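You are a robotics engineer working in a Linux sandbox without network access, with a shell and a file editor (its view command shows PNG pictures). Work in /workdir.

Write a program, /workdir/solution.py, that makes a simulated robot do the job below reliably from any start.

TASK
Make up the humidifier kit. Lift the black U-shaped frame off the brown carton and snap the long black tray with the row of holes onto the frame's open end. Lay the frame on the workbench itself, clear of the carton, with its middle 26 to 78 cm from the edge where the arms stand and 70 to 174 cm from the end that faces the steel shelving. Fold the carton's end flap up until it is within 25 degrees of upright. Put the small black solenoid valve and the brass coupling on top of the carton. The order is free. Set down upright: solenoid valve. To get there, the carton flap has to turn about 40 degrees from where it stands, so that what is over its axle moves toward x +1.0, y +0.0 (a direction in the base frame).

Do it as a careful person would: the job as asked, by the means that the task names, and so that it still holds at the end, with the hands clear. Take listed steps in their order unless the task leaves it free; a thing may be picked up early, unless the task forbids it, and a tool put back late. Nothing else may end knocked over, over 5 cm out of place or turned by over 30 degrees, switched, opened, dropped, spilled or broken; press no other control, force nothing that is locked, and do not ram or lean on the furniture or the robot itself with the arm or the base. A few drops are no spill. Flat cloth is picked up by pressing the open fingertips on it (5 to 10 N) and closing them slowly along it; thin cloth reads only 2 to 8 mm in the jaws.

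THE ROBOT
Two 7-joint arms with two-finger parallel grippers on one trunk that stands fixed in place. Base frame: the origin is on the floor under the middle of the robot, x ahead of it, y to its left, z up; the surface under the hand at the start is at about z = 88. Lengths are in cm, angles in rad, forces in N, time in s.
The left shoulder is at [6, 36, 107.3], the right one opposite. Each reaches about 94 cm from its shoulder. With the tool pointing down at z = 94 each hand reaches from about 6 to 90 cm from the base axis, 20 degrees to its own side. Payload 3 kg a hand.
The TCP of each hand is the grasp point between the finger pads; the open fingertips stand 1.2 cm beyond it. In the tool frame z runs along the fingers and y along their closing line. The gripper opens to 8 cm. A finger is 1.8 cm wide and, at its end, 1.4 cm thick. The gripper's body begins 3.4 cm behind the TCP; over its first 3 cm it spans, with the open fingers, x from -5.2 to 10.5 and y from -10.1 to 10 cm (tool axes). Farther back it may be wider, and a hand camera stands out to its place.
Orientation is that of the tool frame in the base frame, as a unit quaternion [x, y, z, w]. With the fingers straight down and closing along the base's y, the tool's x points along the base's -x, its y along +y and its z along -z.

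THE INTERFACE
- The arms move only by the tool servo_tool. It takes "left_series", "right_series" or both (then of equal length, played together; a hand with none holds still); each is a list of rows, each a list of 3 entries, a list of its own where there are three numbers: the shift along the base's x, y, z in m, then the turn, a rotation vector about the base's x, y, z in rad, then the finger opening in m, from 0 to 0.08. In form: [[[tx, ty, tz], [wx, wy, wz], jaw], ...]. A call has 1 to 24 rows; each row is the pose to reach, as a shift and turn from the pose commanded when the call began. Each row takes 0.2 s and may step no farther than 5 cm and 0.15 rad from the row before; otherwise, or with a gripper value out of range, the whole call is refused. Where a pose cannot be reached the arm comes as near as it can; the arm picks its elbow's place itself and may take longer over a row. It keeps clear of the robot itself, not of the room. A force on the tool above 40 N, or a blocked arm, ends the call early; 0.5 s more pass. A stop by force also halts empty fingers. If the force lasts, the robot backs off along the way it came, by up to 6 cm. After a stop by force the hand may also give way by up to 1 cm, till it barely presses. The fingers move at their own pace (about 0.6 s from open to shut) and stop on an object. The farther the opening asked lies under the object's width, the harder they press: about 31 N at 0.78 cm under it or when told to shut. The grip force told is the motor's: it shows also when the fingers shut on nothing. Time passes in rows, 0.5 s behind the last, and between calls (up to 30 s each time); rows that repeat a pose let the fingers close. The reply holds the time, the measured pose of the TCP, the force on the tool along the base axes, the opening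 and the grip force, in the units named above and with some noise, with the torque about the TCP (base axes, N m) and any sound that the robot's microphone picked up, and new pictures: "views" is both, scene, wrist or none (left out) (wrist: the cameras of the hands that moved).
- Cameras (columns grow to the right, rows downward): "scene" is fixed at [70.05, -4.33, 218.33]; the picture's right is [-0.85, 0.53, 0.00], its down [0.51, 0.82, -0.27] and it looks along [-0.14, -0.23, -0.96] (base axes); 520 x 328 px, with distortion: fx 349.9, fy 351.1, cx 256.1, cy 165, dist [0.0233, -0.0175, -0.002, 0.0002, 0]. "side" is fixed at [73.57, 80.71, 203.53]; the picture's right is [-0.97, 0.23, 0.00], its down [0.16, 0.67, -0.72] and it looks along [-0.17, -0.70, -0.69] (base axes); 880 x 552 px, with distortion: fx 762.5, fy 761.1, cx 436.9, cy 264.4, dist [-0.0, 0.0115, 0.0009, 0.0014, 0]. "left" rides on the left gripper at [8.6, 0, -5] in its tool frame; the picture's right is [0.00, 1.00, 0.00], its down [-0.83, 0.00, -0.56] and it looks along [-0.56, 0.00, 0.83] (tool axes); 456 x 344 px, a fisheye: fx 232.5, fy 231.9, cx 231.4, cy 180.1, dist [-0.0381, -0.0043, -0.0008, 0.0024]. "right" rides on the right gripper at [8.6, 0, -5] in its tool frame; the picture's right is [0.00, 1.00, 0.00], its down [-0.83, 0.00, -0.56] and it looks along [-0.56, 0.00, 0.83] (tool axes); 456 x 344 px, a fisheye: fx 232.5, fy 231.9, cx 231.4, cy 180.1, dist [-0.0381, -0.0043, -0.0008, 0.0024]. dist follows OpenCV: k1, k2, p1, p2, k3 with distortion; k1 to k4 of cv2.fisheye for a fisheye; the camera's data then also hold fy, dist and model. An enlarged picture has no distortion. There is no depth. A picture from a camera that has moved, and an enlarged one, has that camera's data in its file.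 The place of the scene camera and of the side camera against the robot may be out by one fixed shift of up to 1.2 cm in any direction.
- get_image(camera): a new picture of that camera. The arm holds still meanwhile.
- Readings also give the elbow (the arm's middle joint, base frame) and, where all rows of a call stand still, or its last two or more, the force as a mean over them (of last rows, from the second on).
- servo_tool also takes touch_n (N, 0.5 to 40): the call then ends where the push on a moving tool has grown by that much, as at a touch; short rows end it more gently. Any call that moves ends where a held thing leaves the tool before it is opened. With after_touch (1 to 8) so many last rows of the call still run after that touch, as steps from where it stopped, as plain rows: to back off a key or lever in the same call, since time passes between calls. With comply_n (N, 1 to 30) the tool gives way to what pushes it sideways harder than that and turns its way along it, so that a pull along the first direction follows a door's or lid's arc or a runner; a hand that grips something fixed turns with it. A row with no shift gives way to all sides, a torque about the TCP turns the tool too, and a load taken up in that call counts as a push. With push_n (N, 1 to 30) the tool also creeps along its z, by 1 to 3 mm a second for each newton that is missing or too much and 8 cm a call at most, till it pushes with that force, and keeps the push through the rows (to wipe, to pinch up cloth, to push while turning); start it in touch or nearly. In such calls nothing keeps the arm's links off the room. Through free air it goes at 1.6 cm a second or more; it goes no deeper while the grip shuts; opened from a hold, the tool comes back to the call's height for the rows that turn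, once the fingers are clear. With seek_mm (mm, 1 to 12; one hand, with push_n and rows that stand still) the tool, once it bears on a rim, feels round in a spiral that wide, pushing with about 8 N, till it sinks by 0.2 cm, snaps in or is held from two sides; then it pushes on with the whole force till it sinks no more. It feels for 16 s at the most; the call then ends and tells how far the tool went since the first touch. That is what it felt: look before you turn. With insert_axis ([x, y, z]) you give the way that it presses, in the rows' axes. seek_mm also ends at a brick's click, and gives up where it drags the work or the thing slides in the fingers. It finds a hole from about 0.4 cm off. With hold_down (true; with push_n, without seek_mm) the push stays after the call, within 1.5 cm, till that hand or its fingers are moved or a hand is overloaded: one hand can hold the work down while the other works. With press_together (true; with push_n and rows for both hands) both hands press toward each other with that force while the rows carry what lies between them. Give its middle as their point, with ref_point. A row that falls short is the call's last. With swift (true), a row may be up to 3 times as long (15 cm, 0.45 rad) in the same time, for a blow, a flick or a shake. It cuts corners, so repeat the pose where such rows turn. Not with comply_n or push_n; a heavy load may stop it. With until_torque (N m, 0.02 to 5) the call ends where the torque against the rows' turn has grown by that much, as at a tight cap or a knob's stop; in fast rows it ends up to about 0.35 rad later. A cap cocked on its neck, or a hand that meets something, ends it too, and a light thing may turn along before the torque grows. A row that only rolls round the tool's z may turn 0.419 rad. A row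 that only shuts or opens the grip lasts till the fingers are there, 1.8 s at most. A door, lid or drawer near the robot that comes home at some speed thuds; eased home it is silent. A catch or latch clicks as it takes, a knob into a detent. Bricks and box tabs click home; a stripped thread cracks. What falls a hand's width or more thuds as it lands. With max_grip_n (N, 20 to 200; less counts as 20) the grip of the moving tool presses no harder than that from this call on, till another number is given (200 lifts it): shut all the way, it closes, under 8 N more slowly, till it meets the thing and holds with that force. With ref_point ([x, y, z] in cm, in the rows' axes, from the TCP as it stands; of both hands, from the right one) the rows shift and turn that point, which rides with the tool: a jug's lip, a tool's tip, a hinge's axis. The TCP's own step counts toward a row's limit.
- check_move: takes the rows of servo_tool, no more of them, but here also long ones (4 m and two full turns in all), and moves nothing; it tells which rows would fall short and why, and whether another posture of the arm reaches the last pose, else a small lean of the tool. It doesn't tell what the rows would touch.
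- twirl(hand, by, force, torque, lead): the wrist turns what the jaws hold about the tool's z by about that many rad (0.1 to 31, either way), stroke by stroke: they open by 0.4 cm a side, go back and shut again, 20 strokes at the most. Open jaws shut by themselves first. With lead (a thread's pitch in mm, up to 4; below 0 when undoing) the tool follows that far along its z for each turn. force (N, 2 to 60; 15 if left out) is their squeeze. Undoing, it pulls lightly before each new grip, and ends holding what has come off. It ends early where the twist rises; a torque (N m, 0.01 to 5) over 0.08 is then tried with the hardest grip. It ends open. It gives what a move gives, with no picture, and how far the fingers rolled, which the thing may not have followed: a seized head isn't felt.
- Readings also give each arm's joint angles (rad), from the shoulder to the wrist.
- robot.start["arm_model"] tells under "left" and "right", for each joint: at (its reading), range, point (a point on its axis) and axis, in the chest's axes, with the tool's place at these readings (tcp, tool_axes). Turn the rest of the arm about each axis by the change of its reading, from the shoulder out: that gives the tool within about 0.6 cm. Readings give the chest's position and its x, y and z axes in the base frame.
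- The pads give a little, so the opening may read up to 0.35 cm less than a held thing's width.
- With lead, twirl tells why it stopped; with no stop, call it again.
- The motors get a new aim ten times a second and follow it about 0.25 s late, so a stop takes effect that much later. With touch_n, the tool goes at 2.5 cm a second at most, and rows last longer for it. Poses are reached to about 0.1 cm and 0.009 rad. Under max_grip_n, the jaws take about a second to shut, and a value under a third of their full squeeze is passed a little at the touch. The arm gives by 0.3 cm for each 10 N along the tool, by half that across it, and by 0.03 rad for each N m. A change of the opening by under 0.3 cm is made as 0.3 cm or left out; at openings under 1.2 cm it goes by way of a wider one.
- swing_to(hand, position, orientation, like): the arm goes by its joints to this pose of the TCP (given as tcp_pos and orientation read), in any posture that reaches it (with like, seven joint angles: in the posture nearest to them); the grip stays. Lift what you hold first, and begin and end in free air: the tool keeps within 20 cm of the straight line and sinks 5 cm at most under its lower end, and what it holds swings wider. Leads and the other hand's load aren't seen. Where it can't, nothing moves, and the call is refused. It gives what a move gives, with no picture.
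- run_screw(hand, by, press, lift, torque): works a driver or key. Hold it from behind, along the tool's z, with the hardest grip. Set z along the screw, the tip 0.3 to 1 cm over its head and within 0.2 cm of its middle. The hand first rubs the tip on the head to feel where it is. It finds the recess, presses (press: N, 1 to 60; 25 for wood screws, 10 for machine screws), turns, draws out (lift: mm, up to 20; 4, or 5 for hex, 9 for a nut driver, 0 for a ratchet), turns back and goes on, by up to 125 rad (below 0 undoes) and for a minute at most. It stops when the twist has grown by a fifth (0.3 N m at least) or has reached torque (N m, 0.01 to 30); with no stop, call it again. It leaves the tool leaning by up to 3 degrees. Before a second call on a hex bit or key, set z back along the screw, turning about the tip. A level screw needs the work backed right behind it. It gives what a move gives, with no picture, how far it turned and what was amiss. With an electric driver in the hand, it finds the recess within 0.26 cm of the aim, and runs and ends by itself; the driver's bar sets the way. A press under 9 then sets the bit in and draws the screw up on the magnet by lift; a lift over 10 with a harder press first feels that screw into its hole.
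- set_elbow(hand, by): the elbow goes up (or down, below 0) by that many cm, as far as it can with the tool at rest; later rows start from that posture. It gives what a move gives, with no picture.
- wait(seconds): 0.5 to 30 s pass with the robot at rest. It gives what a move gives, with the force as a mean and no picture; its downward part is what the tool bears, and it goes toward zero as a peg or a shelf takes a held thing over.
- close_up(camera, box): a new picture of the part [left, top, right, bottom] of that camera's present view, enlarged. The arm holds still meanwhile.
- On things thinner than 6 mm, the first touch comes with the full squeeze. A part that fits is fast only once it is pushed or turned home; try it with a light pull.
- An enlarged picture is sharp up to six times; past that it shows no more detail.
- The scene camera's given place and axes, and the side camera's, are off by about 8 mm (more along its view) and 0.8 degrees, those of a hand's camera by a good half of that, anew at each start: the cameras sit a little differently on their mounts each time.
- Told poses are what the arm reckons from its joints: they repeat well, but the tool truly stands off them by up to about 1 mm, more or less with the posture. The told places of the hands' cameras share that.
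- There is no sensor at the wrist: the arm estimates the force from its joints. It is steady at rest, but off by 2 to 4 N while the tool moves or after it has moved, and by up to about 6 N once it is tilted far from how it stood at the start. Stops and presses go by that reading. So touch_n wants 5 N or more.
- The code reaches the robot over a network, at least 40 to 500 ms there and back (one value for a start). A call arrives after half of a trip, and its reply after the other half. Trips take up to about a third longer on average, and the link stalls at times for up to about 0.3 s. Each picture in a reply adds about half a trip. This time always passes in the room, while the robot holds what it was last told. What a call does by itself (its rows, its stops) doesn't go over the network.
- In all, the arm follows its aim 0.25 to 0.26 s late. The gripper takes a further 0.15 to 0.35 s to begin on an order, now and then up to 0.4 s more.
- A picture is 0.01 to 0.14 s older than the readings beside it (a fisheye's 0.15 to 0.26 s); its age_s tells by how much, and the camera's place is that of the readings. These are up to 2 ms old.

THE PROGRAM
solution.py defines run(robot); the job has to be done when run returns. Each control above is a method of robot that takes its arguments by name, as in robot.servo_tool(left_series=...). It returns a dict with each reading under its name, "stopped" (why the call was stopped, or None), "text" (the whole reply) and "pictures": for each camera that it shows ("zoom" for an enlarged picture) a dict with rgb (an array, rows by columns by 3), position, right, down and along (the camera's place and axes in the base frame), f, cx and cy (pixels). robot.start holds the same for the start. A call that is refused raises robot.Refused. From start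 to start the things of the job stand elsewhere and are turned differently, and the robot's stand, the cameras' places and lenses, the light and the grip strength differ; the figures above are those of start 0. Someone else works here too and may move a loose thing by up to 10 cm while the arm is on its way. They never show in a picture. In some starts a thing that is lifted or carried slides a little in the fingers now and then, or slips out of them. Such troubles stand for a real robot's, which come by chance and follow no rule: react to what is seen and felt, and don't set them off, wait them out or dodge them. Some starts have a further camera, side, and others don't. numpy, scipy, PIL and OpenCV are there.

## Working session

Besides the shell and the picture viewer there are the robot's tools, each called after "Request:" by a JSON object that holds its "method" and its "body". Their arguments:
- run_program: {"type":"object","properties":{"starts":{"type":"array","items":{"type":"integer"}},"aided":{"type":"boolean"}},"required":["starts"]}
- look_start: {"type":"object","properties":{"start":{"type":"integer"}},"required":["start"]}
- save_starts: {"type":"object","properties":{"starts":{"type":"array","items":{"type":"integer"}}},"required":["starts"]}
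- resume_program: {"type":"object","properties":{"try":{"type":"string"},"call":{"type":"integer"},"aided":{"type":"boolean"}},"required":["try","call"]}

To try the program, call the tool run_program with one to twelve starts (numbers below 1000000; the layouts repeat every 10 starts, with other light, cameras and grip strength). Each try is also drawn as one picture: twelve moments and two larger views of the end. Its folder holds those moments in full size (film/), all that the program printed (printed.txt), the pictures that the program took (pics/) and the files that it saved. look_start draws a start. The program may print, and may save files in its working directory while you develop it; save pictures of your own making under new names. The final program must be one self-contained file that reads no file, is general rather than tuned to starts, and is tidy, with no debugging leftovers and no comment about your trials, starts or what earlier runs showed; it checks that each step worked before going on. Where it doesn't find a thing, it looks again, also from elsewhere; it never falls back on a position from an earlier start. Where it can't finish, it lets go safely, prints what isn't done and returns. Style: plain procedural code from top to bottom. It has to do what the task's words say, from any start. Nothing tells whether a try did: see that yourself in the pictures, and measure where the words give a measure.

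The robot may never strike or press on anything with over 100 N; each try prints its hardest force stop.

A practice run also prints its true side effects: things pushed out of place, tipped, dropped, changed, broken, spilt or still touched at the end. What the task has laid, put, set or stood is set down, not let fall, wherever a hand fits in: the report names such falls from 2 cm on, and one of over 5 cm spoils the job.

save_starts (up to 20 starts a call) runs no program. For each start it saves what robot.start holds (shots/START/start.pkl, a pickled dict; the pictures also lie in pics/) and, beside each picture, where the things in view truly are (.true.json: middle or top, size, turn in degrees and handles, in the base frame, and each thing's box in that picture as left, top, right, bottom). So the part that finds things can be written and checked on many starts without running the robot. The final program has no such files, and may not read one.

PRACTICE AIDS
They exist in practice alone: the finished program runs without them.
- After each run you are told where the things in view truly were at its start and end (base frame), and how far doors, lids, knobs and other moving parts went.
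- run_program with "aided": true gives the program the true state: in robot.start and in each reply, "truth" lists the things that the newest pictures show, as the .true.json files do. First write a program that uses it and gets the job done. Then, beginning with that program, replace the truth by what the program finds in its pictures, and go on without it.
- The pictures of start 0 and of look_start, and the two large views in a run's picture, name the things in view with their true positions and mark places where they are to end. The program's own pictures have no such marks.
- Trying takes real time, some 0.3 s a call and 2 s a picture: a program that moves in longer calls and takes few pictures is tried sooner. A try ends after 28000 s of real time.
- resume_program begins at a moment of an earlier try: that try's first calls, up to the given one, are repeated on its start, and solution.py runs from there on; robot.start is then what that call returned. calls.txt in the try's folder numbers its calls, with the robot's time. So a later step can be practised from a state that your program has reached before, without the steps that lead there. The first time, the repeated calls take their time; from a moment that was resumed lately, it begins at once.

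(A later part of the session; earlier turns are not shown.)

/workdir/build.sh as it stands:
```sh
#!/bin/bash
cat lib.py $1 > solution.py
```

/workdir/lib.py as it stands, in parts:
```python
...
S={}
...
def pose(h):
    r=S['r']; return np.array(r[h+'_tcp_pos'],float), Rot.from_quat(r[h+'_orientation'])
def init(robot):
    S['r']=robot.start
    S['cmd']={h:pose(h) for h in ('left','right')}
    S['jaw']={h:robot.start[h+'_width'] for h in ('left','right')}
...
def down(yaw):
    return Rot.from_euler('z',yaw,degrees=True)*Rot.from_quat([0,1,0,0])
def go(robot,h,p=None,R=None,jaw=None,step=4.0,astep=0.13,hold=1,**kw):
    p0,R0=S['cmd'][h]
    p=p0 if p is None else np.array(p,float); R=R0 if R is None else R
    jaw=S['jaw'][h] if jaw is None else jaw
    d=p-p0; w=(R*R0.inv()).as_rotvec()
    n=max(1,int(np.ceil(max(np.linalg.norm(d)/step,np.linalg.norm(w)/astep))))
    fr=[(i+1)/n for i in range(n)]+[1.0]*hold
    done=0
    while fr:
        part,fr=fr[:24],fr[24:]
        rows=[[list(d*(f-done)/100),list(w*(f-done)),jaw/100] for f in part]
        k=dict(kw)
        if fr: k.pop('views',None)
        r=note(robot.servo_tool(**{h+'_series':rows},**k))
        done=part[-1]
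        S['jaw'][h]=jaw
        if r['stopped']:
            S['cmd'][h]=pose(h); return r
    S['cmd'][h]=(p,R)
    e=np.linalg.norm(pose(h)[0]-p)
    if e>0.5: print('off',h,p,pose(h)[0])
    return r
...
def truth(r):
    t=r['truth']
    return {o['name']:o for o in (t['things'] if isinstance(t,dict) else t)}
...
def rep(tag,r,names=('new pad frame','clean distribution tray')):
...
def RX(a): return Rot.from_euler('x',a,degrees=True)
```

```bash
cd /workdir; cat $(ls -d runs/* | tail -1)/printed.txt | sed "s/'yaw'//;s/'foot_top_z'//" | head -60
```

```text
grip t=18.7 | l [47.99, 12.37, 104.24] F[1.56, -0.3, -2.16] T[0.14, 0.11, 0.04] w3.02 g42.0 | r [50.02, -35.02, 90.84] F[-1.8, -0.53, 0.29] T[0.09, -0.11, 0.11] w4.49 g42.0
turn t=31.9 | l [47.99, 12.37, 104.24] F[1.24, 0.65, -2.02] T[0.12, 0.14, -0.01] w3.02 g41.9 | r [48.0, -30.58, 101.86] F[-1.81, 1.4, -2.51] T[0.15, -0.35, 0.16] w4.49 g42.0
      new pad frame {'centre': [48.0, -4.8, 101.8], : 180.0, 'tilt': 90, : [98.8, 104.7]}
      clean distribution tray {'centre': [48.0, -30.2, 101.8], : 180.0, 'tilt': 90, : [98.2, 105.4]}
e [ 48.01151163 -24.98       101.81395349]
0 0 [0.03 0.8  0.01] [-1.5, -0.6, -0.9] [47.99, 12.37, 104.24] [1.4, 0.6, -2.0] [0.13, 0.13, -0.01]
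0.15 0 [ 0.13  0.83 -0.  ] [-1.6, 0.0, -1.9] [47.99, 12.37, 104.24] [1.3, 0.6, -2.0] [0.14, 0.13, -0.02]
0.3 0 [0.29 0.86 0.02] [-1.2, -0.6, -2.2] [47.99, 12.36, 104.24] [1.1, 1.2, -1.3] [0.04, 0.08, 0.06]
STOPPED stopped in row 10 (right hand): the force on the tool changed by as much as was asked; the
0.45 0 [ 0.45 -1.09 -0.06] [-0.5, 0.7, -1.0] [48.01, 12.48, 104.27] [0.4, 0.6, -1.7] [0.11, 0.07, -0.15]
0.6 0 [0.52 0.87 0.05] [-2.6, -0.4, -2.4] [48.03, 12.47, 104.26] [1.3, -0.6, -1.5] [0.12, -0.02, -0.1]
STOPPED stopped in row 5 (right hand): the force on the tool changed by as much as was asked; the 
-0.15 0 [-0.14 -2.19  0.05] [-2.3, 0.1, -2.4] [48.05, 12.61, 104.3] [1.4, -0.2, -2.2] [0.12, 0.09, -0.22]
STOPPED stopped in row 14 (right hand): the force on the tool changed by as much as was asked; the
-0.3 0 [-0.31 -0.06 -0.01] [-0.6, -0.3, -2.2] [48.07, 12.71, 104.27] [1.0, 0.1, -2.9] [0.08, 0.22, -0.08]
STOPPED stopped in row 15 (right hand): the force on the tool changed by as much as was asked; the
-0.45 0 [-0.5   0.38 -0.04] [-0.6, 0.0, -2.3] [48.13, 12.87, 104.3] [0.8, -0.1, -1.6] [0.13, 0.06, -0.24]
STOPPED stopped in row 16 (right hand): the force on the tool changed by as much as was asked; the
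-0.6 0 [-0.54  0.62 -0.  ] [-0.5, -0.9, -2.9] [48.14, 12.94, 104.32] [0.7, 0.5, -2.5] [0.11, 0.11, -0.26]
0 0.2 [-0.01  0.79  0.22] [-2.4, -1.5, -2.4] [48.14, 12.94, 104.32] [0.9, 1.0, -2.4] [0.0, 0.16, -0.2]
STOPPED stopped in row 9 (right hand): the force on the tool changed by as much as was asked; the 
0 0.35 [ 0.02 -1.39  0.35] [-1.1, 0.6, -3.6] [48.14, 13.07, 104.31] [0.9, -0.2, -1.5] [0.17, 0.15, -0.2]
STOPPED stopped in row 12 (right hand): the force on the tool changed by as much as was asked; the
0 0.5 [ 0.06 -0.65  0.5 ] [-2.0, -0.3, -2.8] [48.13, 13.25, 104.28] [0.4, 1.1, -2.4] [0.14, 0.07, -0.14]
STOPPED stopped in row 11 (right hand): the force on the tool changed by as much as was asked; the
0 0.65 [-0.08 -0.74  0.61] [-2.4, -0.2, -1.9] [48.13, 13.35, 104.29] [1.6, 0.1, -1.0] [0.05, 0.17, -0.17]
0 -0.2 [-0.02  0.75 -0.17] [-0.2, -2.2, -2.4] [48.14, 13.39, 104.29] [1.8, 2.4, -1.1] [0.05, 0.12, -0.27]
0 -0.35 [-0.03  0.7  -0.33] [-1.8, -3.6, -2.1] [48.14, 13.39, 104.29] [0.9, 2.9, -1.5] [-0.02, 0.06, -0.2]
STOPPED stopped in row 13 (right hand): the force on the tool changed by as much as was asked; the
0 -0.5 [-0.   -0.4  -0.53] [-0.6, -0.1, -0.5] [48.13, 13.54, 104.27] [0.9, 2.3, -1.4] [0.04, 0.08, -0.03]
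STOPPED stopped in row 13 (right hand): the force on the tool changed by as much as was asked; the
0 -0.65 [-0.03 -0.33 -0.56] [-3.4, 1.1, -2.8] [48.1, 13.69, 104.31] [-0.3, -0.6, -1.0] [0.22, 0.02, -0.2]
in 1.5 t=134.4 | l [48.11, 13.7, 104.31] F[0.31, 0.88, -1.57] T[0.13, 0.0, -0.16] w3.02 g42.1 | r [48.04, -23.44, 101.82] F[-1.18, 1.35, -2.9] T[0.15, -0.28, 0.1] w4.49 g41.6
      new pad frame {'centre': [48.2, -3.5, 101.8], : -180.0, 'tilt': 90, : [98.9, 104.8]}
      clean distribution tray {'centre': [48.1, -23.1, 101.8], : -176.0, 'tilt': 90, : [98.2, 105.4]}
in 2.5 t=136.4 | l [48.11, 13.69, 104.31] F[0.46, 0.71, -2.17] T[0.12, 0.05, -0.17] w3.02 g41.7 | r [48.01, -22.45, 101.84] F[0.12, 0.56, -2.59] T[-0.02, -0.26, 0.48] w4.49 g41.8
      new pad frame {'centre': [48.2, -3.5, 101.9], : -180.0, 'tilt': 90, : [98.9, 104.8]}
      clean distribution tray {'centre': [48.0, -22.1, 101.8], : -176.0, 'tilt': 90, : [98.2, 105.4]}
in 3.2 t=138.2 | l [48.11, 13.73, 104.31] F[-0.02, 2.06, -1.65] T[0.21, 0.0, -0.14] w3.02 g42.4 | r [48.04, -21.83, 101.75] F[1.21, -2.26, -2.74] T[-0.08, -0.27, 0.48] w4.49 g42.5
      new pad frame {'centre': [48.2, -3.4, 101.8], : -180.0, 'tilt': 90, : [98.8, 104.8]}
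      clean distribution tray {'centre': [48.1, -21.5, 101.8], : -176.0, 'tilt': 90, : [98.2, 105.4]}
in 3.8 t=140.0 | l [48.11, 13.74, 104.31] F[0.58, 2.49, -0.9] T[0.16, 0.1, -0.16] w3.02 g42.1 | r [47.98, -21.25, 101.85] F[2.17, -3.35, -2.8] T[0.04, -0.36, 0.3] w4.49 g41.4
      new pad frame {'centre': [48.2, -3.4, 101.9], : -180.0, 'tilt': 90, : [98.9, 104.8]}
      clean distribution tray {'centre': [48.0, -20.9, 101.8], : -176.0, 'tilt': 90, : [98.2, 105.4]}
in 4.2 t=141.6 | l [48.15, 13.9, 104.3] F[1.07, 8.33, -2.08] T[0.04, 0.11, -0.08] w3.02 g42.0 | r [48.05, -21.05, 101.75] F[1.92, -7.95, -2.8] T[-0.02, -0.36, 0.49] w4.49 g41.3
      new pad frame {'centre': [48.2, -3.3, 101.8], : -180.0, 'tilt': 90, : [98.8, 104.8]}
      clean distribution tray {'centre': [48.1, -20.7, 101.7], : -176.0, 'tilt': 90, : [98.2, 105.3]}
in 4.6 t=143.2 | l [48.13, 13.72, 104.3] F[0.97, 5.04, -1.88] T[-0.08, 0.09, -0.05] w3.02 g42.2 | r [47.98, -20.46, 101.79] F[1.22, -4.33, -2.47] T[0.12, -0.3, 0.62] w4.49 g42.0
      new pad frame {'centre': [48.2, -3.4, 101.8], : -180.0, 'tilt': 90, : [98.8, 104.8]}
      clean distribution tray {'centre': [48.0, -20.1, 101.8], : -176.0, 'tilt': 90, : [98.2, 105.4]}
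in 5.0 t=144.8 | l [48.14, 13.87, 104.3] F[0.97, 8.96, -1.07] T[-0.11, 0.13, -0.19] w3.02 g42.1 | r [48.07, -20.3, 101.79] F[0.19, -9.58, -3.06] T[0.38, -0.1, 0.47] w4.49 g42.2
      new pad frame {'centre': [48.2, -3.3, 101.8], : -180.0, 'tilt': 90, : [98.9, 104.8]}
      clean distribution tray {'centre': [48.1, -20.0, 101.8], : -176.0, 'tilt': 90, : [98.2, 105.4]}
ease t=147.2 | l [48.09, 13.64, 104.29] F[0.43, -0.94, -1.27] T[0.08, 0.0, -0.08] w3.02 g41.6 | r [48.01, -22.6, 101.8] F[-0.2, 1.19, -2.01] T[0.05, -0.22, 0.07] w4.49 g42.2
open t=148.9 | l [48.13, 13.66, 104.24] F[1.08, 0.07, -2.64] T[0.5, 0.09, -0.07] w3.02 g42.1 | r [48.02, -22.61, 101.8] F[-0.18, 1.13, -1.12] T[0.05, -0.25, 0.06] w8.0 g0.0
back t=151.7 | l [48.1, 13.65, 104.29] F[0.6, 0.4, -2.8] T[0.11, 0.13, -0.06] w3.02 g42.3 | r [48.05, -32.59, 101.76] F[-0.7, 3.0, -2.5] T[0.06, -0.14, 0.31] w8.0 g0.3
      new pad frame {'centre': [48.2, -3.5, 101.6], : -180.0, 'tilt': 91, : [98.4, 104.8]}
      clean distribution tray {'centre': [51.3, -32.5, 98.8], : -177.0, 'tilt': 96, : [87.2, 110.4]}
```

```bash
cd /workdir; python3 - <<'E'
s=open('/workdir/lib.py').read()
s=s.replace("            S['cmd'][h]=pose(h); return r","            S['cmd']={k:pose(k) for k in ('left','right')}; return r")
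open('/workdir/lib.py','w').write(s)
E
cat > e6.py <<'E'
def run(robot):
    init(robot)
    T=truth(robot.start)
    tr=np.array(T['clean distribution tray']['centre']); fr=np.array(T['new pad frame']['centre'])
    g=fr+[0,17.2,2.45]
    go(robot,'left',g+[0,0,8],down(0),6)
    go(robot,'left',g,step=2)
    go(robot,'left',jaw=0,hold=3)
    go(robot,'left',g+[0,0,6],step=1,hold=3)
    go(robot,'right',tr+[0,0,14],down(90),8)
    go(robot,'right',tr+[0,0,14],down(179.9),8)
    go(robot,'right',tr+[0,0,0.4],step=1.5)
    go(robot,'right',jaw=0,hold=3)
    r=go(robot,'right',tr+[0,0,15],step=2,hold=3)
    if r['stopped']: return
    go(robot,'right',None,down(90)); go(robot,'right',None,down(0))
    e=fr+[0,-19.8,6.05]
    r=go(robot,'right',e+[0,-6,0],RX(90)*down(0),hold=3,views='scene')
    rep('turn',r)
    if r['stopped']: return
    T=truth(r); f=np.array(T['new pad frame']['centre']); t=np.array(T['clean distribution tray']['centre'])
    base=np.array(r['left_tcp_pos'])+[0,0,-2.4]
    e=f+(f-base)*19.8/17.2; e[1]=f[1]-19.8
    e+=np.array(r['right_tcp_pos'])-t
    print('e',e)
    for dx,dz in [(.2,0),(.3,0),(.4,0),(-.2,0),(-.3,0),(-.4,0),(0,.3),(0,.45),(0,-.3),(0,-.45)]:
        go(robot,'right',e+[dx,-3.2,dz],step=1,hold=1)
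        L=pose('left')[0]; out=[]
        for d in (-1.6,-1.2,-0.9,-0.6,-0.3,0,0.3,0.6,1.0,1.4):
            r=go(robot,'right',e+[dx,d,dz],step=0.5,hold=1)
            dl=pose('left')[0]-L
            out.append(f"{d}:{dl[1]:.2f}/{r['left_wrist_force'][1]}")
            if dl[1]>0.04: break
        print(dx,dz,' '.join(out),r['left_torque'])
        go(robot,'right',e+[dx,-3.2,dz],step=1,hold=1)
    rep('again',go(robot,'right',e+[0,-3.2,0],step=1,hold=1,views='scene'))
    for d in (1.5,2.5,3.2,3.8,4.2,4.6,5.0):
        r=go(robot,'right',e+[0,d,0],step=0.25,hold=3,views='scene',touch_n=35)
        rep(f'in {d}',r)
        if r['stopped'] or 'snap' in r['text']: break
    rep('ease',go(robot,'right',e+[0,2.3,0],step=0.5,hold=3))
    rep('pull',go(robot,'right',e+[0,1.7,0],step=0.5,hold=3,views='scene'))
E
./build.sh e6.py
```

```text
(no output)
```

Request:
{"method": "run_program", "body": {"starts": [3], "aided": true}}

```text
start 3: the program ran to its end; ended at 113 s after 76 calls; force stops 0; side effects: pad frame is still touched; water tray is still touched; picture: runs/010_start3/film.png
truly, at the start (base frame, cm): new pad frame middle [48.0, -4.8, 95.8], turned 180.0 degrees; grey workbench top [77.0, -35.0, 88.0], turned -90.0 degrees; carton flap middle [26.1, -2.0, 89.7], turned to 45.0 degrees (shut 0.0, open 170.0); brass coupling middle [67.1, -66.9, 89.4], turned -112.0 degrees; water panel carton middle [45.1, -2.0, 90.5], turned 0.0 degrees; solenoid valve middle [73.9, -29.3, 90.9], turned 8.0 degrees; clean distribution tray middle [50.0, -35.0, 90.5], turned 0.0 degrees
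truly, at the end (base frame, cm): new pad frame middle [48.0, -5.0, 102.0], turned -180.0 degrees; grey workbench top [77.0, -35.0, 88.0], turned -90.0 degrees; carton flap middle [26.1, -2.0, 89.7], turned to 45.0 degrees (shut 0.0, open 170.0); brass coupling middle [67.1, -66.9, 89.4], turned -112.0 degrees; water panel carton middle [45.1, -2.0, 90.5], turned 0.0 degrees; solenoid valve middle [73.9, -29.3, 90.9], turned 8.0 degrees; clean distribution tray middle [48.0, -22.6, 102.0], turned -180.0 degrees; tuck tongue middle [25.1, -2.0, 91.9], turned to -0.0 degrees (shut 0.0, open 95.0); ink pad middle [60.4, 48.5, 88.6], turned -90.0 degrees; ink pad lid middle [67.8, 48.5, 88.2], turned to 180.0 degrees (shut 0.0, open 180.0)
truly, parts that move: carton flap turns from 0 (shut) to 170 (open) degrees: 45 at the start, 45 to 45 on the way, 45 at the end; tuck tongue turns from 0 (shut) to 95 (open) degrees: -0 at the start, -0 to -0 on the way, -0 at the end; ink pad lid turns from 0 (shut) to 180 (open) degrees: 180 at the start, 180 to 180 on the way, 180 at the end
 104.8]}
      clean distribution tray {'centre': [48.1, -27.8, 102.0], 'yaw': 180.0, 'tilt': 90, 'foot_top_z': [98.4, 105.6]}
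in 1.5 t=103.5 | l [48.02, 12.39, 104.26] F[1.89, 0.12, -1.08] T[0.1, 0.16, -0.03] w3.02 g42.0 | r [48.07, -23.46, 101.98] F[-3.22, -2.0, -3.61] T[0.24, -0.41, 0.13] w4.49 g42.1
      new pad frame {'centre': [48.0, -4.8, 101.9], 'yaw': -180.0, 'tilt': 90, 'foot_top_z': [99.0, 104.8]}
      clean distribution tray {'centre': [48.1, -23.1, 102.0], 'yaw': 180.0, 'tilt': 90, 'foot_top_z': [98.4, 105.5]}
in 2.5 t=105.5 | l [48.04, 12.55, 104.26] F[0.75, 5.06, -1.38] T[0.27, 0.02, -0.28] w3.02 g42.1 | r [48.08, -22.61, 101.93] F[-2.57, -5.88, -3.83] T[-0.02, -0.27, 0.28] w4.49 g41.4
      new pad frame {'centre': [48.0, -4.6, 101.9], 'yaw': 180.0, 'tilt': 90, 'foot_top_z': [99.0, 104.8]}
      clean distribution tray {'centre': [48.1, -22.3, 101.9], 'yaw': 180.0, 'tilt': 90, 'foot_top_z': [98.4, 105.5]}
off right [ 48.04151163 -21.7        102.01906977] [ 48.12 -22.29 101.95]
in 3.2 t=107.3 | l [48.09, 12.84, 104.25] F[0.94, 13.18, -0.87] T[-0.34, -0.13, -0.2] w3.02 g41.7 | r [48.12, -22.29, 101.95] F[-1.46, -13.05, -3.75] T[0.45, -0.15, 0.16] w4.49 g42.1
      new pad frame {'centre': [48.1, -4.3, 101.9], 'yaw': -180.0, 'tilt': 90, 'foot_top_z': [99.0, 104.8]}
      clean distribution tray {'centre': [48.1, -22.0, 101.9], 'yaw': 180.0, 'tilt': 90, 'foot_top_z': [98.4, 105.5]}
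off right [ 48.04151163 -21.1        102.01906977] [ 48.16 -21.99 101.93]
in 3.8 t=109.1 | l [48.13, 13.08, 104.26] F[1.09, 19.94, 0.35] T[-0.06, -0.16, -0.28] w3.02 g41.9 | r [48.16, -21.99, 101.93] F[-0.26, -19.12, -3.87] T[0.11, -0.27, 0.62] w4.49 g42.7
    > heard: snap
      new pad frame {'centre': [48.1, -4.1, 101.9], 'yaw': -180.0, 'tilt': 90, 'foot_top_z': [99.0, 104.8]}
      clean distribution tray {'centre': [48.2, -21.6, 101.9], 'yaw': -180.0, 'tilt': 90, 'foot_top_z': [98.4, 105.5]}
ease t=110.9 | l [48.02, 12.4, 104.27] F[2.27, 2.11, -1.35] T[-0.12, 0.15, -0.02] w3.02 g42.2 | r [48.07, -22.64, 101.97] F[1.01, 0.22, -2.61] T[0.1, -0.15, 0.42] w4.49 g41.8
pull t=112.5 | l [47.97, 12.17, 104.28] F[0.2, -5.92, -1.26] T[0.0, -0.04, 0.15] w3.02 g41.9 | r [48.01, -22.92, 102.03] F[0.39, 7.23, -2.86] T[-0.07, -0.29, 0.17] w4.49 g42.2
      new pad frame {'centre': [48.0, -5.0, 102.0], 'yaw': -180.0, 'tilt': 90, 'foot_top_z': [99.0, 104.9]}
      clean distribution tray {'centre': [48.0, -22.6, 102.0], 'yaw': -180.0, 'tilt': 90, 'foot_top_z': [98.5, 105.6]}
```

```bash
cd /workdir; cat $(ls -d runs/* | tail -1)/printed.txt | sed "s/'yaw'//;s/'foot_top_z'//" | head -24
```

```text
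turn t=32.1 | l [47.99, 12.41, 104.24] F[1.07, -0.45, -1.15] T[0.19, 0.08, -0.01] w3.02 g41.9 | r [48.03, -30.6, 101.85] F[-1.45, 1.1, -3.15] T[0.25, -0.38, 0.14] w4.49 g41.9
      new pad frame {'centre': [48.0, -4.8, 101.9], : 180.0, 'tilt': 90, : [99.0, 104.9]}
      clean distribution tray {'centre': [48.0, -30.3, 101.8], : -180.0, 'tilt': 90, : [98.2, 105.5]}
e [ 48.04151163 -24.9        102.01906977]
0.2 0 -1.6:-0.01/-0.4 -1.2:0.03/2.1 -0.9:0.10/4.8 [0.06, 0.13, 0.13]
0.3 0 -1.6:0.00/0.9 -1.2:0.07/2.9 [0.04, 0.13, -0.08]
0.4 0 -1.6:0.00/1.4 -1.2:0.03/2.1 -0.9:0.08/4.3 [0.03, 0.15, 0.09]
-0.2 0 -1.6:0.00/0.2 -1.2:-0.01/0.2 -0.9:-0.01/0.4 -0.6:-0.01/0.5 -0.3:-0.01/0.3 0:0.00/0.4 0.3:-0.01/0.4 0.6:0.00/0.4 1.0:-0.01/0.5 1.4:-0.01/0.3 [0.1, 0.1, -0.02]
-0.3 0 -1.6:0.00/0.1 -1.2:0.05/3.3 [-0.05, 0.23, -0.13]
-0.4 0 -1.6:0.00/1.2 -1.2:0.03/3.0 -0.9:0.09/4.0 [0.02, 0.07, -0.25]
0 0.3 -1.6:-0.01/0.3 -1.2:-0.01/0.4 -0.9:0.00/0.8 -0.6:0.06/3.5 [0.04, 0.08, -0.02]
0 0.45 -1.6:0.00/0.9 -1.2:-0.01/1.0 -0.9:0.03/2.1 -0.6:0.10/5.5 [0.21, 0.1, 0.05]
0 -0.3 -1.6:0.01/0.9 -1.2:0.00/0.5 -0.9:0.05/2.2 [0.17, 0.16, -0.16]
0 -0.45 -1.6:-0.01/-0.1 -1.2:-0.01/-0.2 -0.9:0.05/2.9 [0.09, -0.01, -0.1]
again t=98.5 | l [48.02, 12.4, 104.25] F[1.7, 0.2, -1.1] T[0.12, 0.15, -0.03] w3.02 g42.4 | r [48.08, -28.1, 102.02] F[-1.8, 0.8, -3.5] T[0.24, -0.35, 0.06] w4.49 g41.5
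      new pad frame {'centre': [48.0, -4.8, 101.9], : -180.0, 'tilt': 90, : [99.0, 104.8]}
      clean distribution tray {'centre': [48.1, -27.8, 102.0], : 180.0, 'tilt': 90, : [98.4, 105.6]}
in 1.5 t=103.5 | l [48.02, 12.39, 104.26] F[1.89, 0.12, -1.08] T[0.1, 0.16, -0.03] w3.02 g42.0 | r [48.07, -23.46, 101.98] F[-3.22, -2.0, -3.61] T[0.24, -0.41, 0.13] w4.49 g42.1
      new pad frame {'centre': [48.0, -4.8, 101.9], : -180.0, 'tilt': 90, : [99.0, 104.8]}
      clean distribution tray {'centre': [48.1, -23.1, 102.0], : 180.0, 'tilt': 90, : [98.4, 105.5]}
in 2.5 t=105.5 | l [48.04, 12.55, 104.26] F[0.75, 5.06, -1.38] T[0.27, 0.02, -0.28] w3.02 g42.1 | r [48.08, -22.61, 101.93] F[-2.57, -5.88, -3.83] T[-0.02, -0.27, 0.28] w4.49 g41.4
      new pad frame {'centre': [48.0, -4.6, 101.9], : 180.0, 'tilt': 90, : [99.0, 104.8]}
      clean distribution tray {'centre': [48.1, -22.3, 101.9], : 180.0, 'tilt': 90, : [98.4, 105.5]}
off right [ 48.04151163 -21.7        102.01906977] [ 48.12 -22.29 101.95]
```

```bash
cd /workdir; cat > e7.py <<'E'
D=[]
def RZ(a): return Rot.from_euler('z',a,degrees=True)
def RY(a): return Rot.from_euler('y',a,degrees=True)
def keep(tag,r,h):
    D.append(dict(tag=tag,hand=h,pic=r['pictures'][h],truth=truth(r),tcp=pose(h)[0],quat=pose(h)[1].as_quat()))
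    return truth(r)
def view(robot,tag,h,t,d,R):
    along=R.apply([-0.5625,0,0.8268])
    p=np.array(t,float)-d*along-R.apply([8.6,0,-5])
    r=go(robot,h,p,R,views='wrist',hold=3)
    return keep(tag,r,h)
def run(robot):
    try: job(robot)
    finally: pickle.dump(D,open('data.pkl','wb'))
def job(robot):
    init(robot)
    go(robot,'right',pose('right')[0]*[1,1,0]+[0,0,122]); go(robot,'left',pose('left')[0]*[1,1,0]+[0,0,122])
    T=view(robot,'survey_l2','left',[70,50,88],50,RY(15)*down(0))
    T.update(view(robot,'survey_r','right',[58,-50,88],50,RY(22)*down(0)))
    T.update(view(robot,'survey_l','left',[62,5,88],50,RY(18)*down(0)))
    go(robot,'left',[40,40,122],down(0))
    pv=np.array(T['carton flap']['pivot']); ca=np.array(T['water panel carton']['centre'])
    view(robot,'carton','right',ca+[-8,0,2.5],32,RY(10)*down(0))
    go(robot,'right',pv+[-7,0,16],down(0),0,hold=1)
    go(robot,'right',pv+[-6,0,3.4],step=2)
    go(robot,'right',pv+[-1.9,0,3.4],step=0.4,hold=2)
    go(robot,'right',pv+[-5,0,3.4],step=1)
    go(robot,'right',pv+[-5,0,16],jaw=8)
    T.update(view(robot,'carton2','right',ca+[-8,0,2.5],32,RY(10)*down(0)))
    print('flap',T['carton flap']['now'],np.array(T['water panel carton']['centre'])-ca)
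    tr=np.array(T['clean distribution tray']['centre'])
    T.update(view(robot,'tray90','right',tr,24,RZ(80)*RY(15)*down(0)))
    T.update(view(robot,'tray-90','right',tr,24,RZ(-80)*RY(15)*down(0)))
    T.update(view(robot,'tray0','right',tr,26,RY(25)*down(0)))
    fr=np.array(T['new pad frame']['centre'])
    T.update(view(robot,'frame','left',fr+[0,8,0],30,RY(25)*down(0)))
    fr=np.array(T['new pad frame']['centre'])
    g=fr+[0,17.2,2.45]
    go(robot,'left',g+[0,0,8],down(0),6)
    go(robot,'left',g,step=2)
    keep('framegrip',go(robot,'left',jaw=0,hold=3,views='wrist'),'left')
    r=go(robot,'left',g+[0,0,6],step=1,hold=3,views='wrist');keep('framelift',r,'left')
    if r['stopped']: rep('frame lost',r); return
    e=fr+[0,-19.8,6]
    view(robot,'air0','right',e+[0,3,0],26,RY(25)*down(0))
    view(robot,'air35','right',e+[0,1,0],26,RX(35)*RY(25)*down(0))
    T.update(view(robot,'air65','right',e+[0,1,0],26,RX(65)*RY(25)*down(0)))
    T.update(view(robot,'tray0b','right',tr,26,RY(25)*down(0)))
    tr=np.array(T['clean distribution tray']['centre'])
    go(robot,'right',tr+[0,0,9],down(0),8)
    go(robot,'right',tr+[0,0,0.4],step=1.5)
    keep('traygrip',go(robot,'right',jaw=0,hold=3,views='wrist'),'right')
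    r=go(robot,'right',[tr[0],e[1]-9,e[2]],step=2,hold=1)
    if not r['stopped']: r=go(robot,'right',e+[0,-7,0],RX(90)*down(0),hold=3,views='both')
    if r['stopped']: rep('tray lost',go(robot,'right',None,hold=5,views='both')); return
    keep('trayturn',r,'right')
    T=truth(r); f=np.array(T['new pad frame']['centre']); t=np.array(T['clean distribution tray']['centre'])
    print('in hand',t-pose('right')[0],T['clean distribution tray'],T['new pad frame'])
    base=np.array(r['left_tcp_pos'])+[0,0,-2.4]
    e=f+(f-base)*19.8/17.2; e[1]=f[1]-19.8
    e+=np.array(r['right_tcp_pos'])-t
    L=pose('left')[0];ok=False
    for d in (-1.6,-1.2,-0.8,-0.4,0,1.0,1.8):
        r=go(robot,'right',e+[0,d,0],step=0.5,hold=1)
        if pose('left')[0][1]-L[1]>0.04:
            print('BLOCKED',d);return
    for d in np.arange(2.3,6,0.3):
        F=(r['left_wrist_force'][1],r['right_wrist_force'][1])
        r=go(robot,'right',e+[0,d,0],step=0.3,hold=1)
        if r['stopped'] or 'snap' in r['text']: break
    print('snap','snap' in r['text'],d,F,r['right_wrist_force'][1])
    go(robot,'right',e+[0,2.3,0],step=0.5,hold=1)
    go(robot,'right',jaw=8,hold=3)
    keep('snapped',go(robot,'right',e+[0,-10,0],step=2,views='wrist',hold=2),'right')
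    view(robot,'joined','right',e+[0,3,0],26,RY(25)*down(0))
    go(robot,'right',[45,-50,120],down(0))
    G=np.array([ca[0]+35,ca[1]+22,88+5.3])
    r=go(robot,'left',[G[0],G[1],g[2]+4],step=2)
    if r['stopped']: rep('frame lost',go(robot,'right',None,hold=5,views='both')); return
    r=go(robot,'left',G+[0,0,1.5],step=2)
    r=go(robot,'left',G+[0,0,0.1],step=0.4,views='wrist');rep('laid',r)
    go(robot,'left',jaw=6,hold=3)
    go(robot,'left',G+[0,0,10])
    T.update(view(robot,'laid','left',G+[-3,-15,-3],40,down(0)))
    go(robot,'left',[40,40,122],down(0))
    T.update(view(robot,'survey_r2','right',[58,-50,88],50,RY(22)*down(0)))
    for name,h,off in (('solenoid valve',4.2,[4,-4]),('brass coupling',1.6,[-5,-4])):
        c=np.array(T[name]['centre'])
        yaw=np.degrees(np.arctan2(c[1]+36,c[0]-6))
        T.update(view(robot,name,'right',c,20,RZ(yaw)*RY(15)*down(0)))
        c=np.array(T[name]['centre']); y=T[name]['yaw']+90
        y=(y-yaw+90)%180-90+yaw
        T.update(view(robot,name+'2','right',c,16,down(y)))
        c[2]=88+h
        go(robot,'right',c+[0,0,7],down(y),7.5)
        go(robot,'right',c,step=1.5)
        r=go(robot,'right',jaw=0,hold=3,max_grip_n=25,views='wrist');keep(name+' grip',r,'right')
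        print(name,r['right_width'],r['right_grasp_force'])
        r=go(robot,'right',c+[0,0,9],step=2)
        P=np.r_[ca[:2]+off,93+h]
        if not r['stopped']: r=go(robot,'right',P+[0,0,4],down(0),step=3,views='wrist')
        if r['stopped']: rep(name+' lost',go(robot,'right',None,hold=5,views='both'),[name]); return
        print('in hand',np.array(keep(name+' held',r,'right')[name]['centre'])-pose('right')[0],truth(r)[name])
        go(robot,'right',P+[0,0,0.05],step=0.7,hold=2)
        go(robot,'right',jaw=7,hold=3)
        go(robot,'right',P+[0,0,9],step=2)
        T.update(view(robot,name+' set','right',P,22,RY(15)*down(0)))
        print(T[name])
    view(robot,'final','right',ca+[0,0,2.5],38,RY(20)*down(0))
E
./build.sh e7.py
```

```text
(no output)
```

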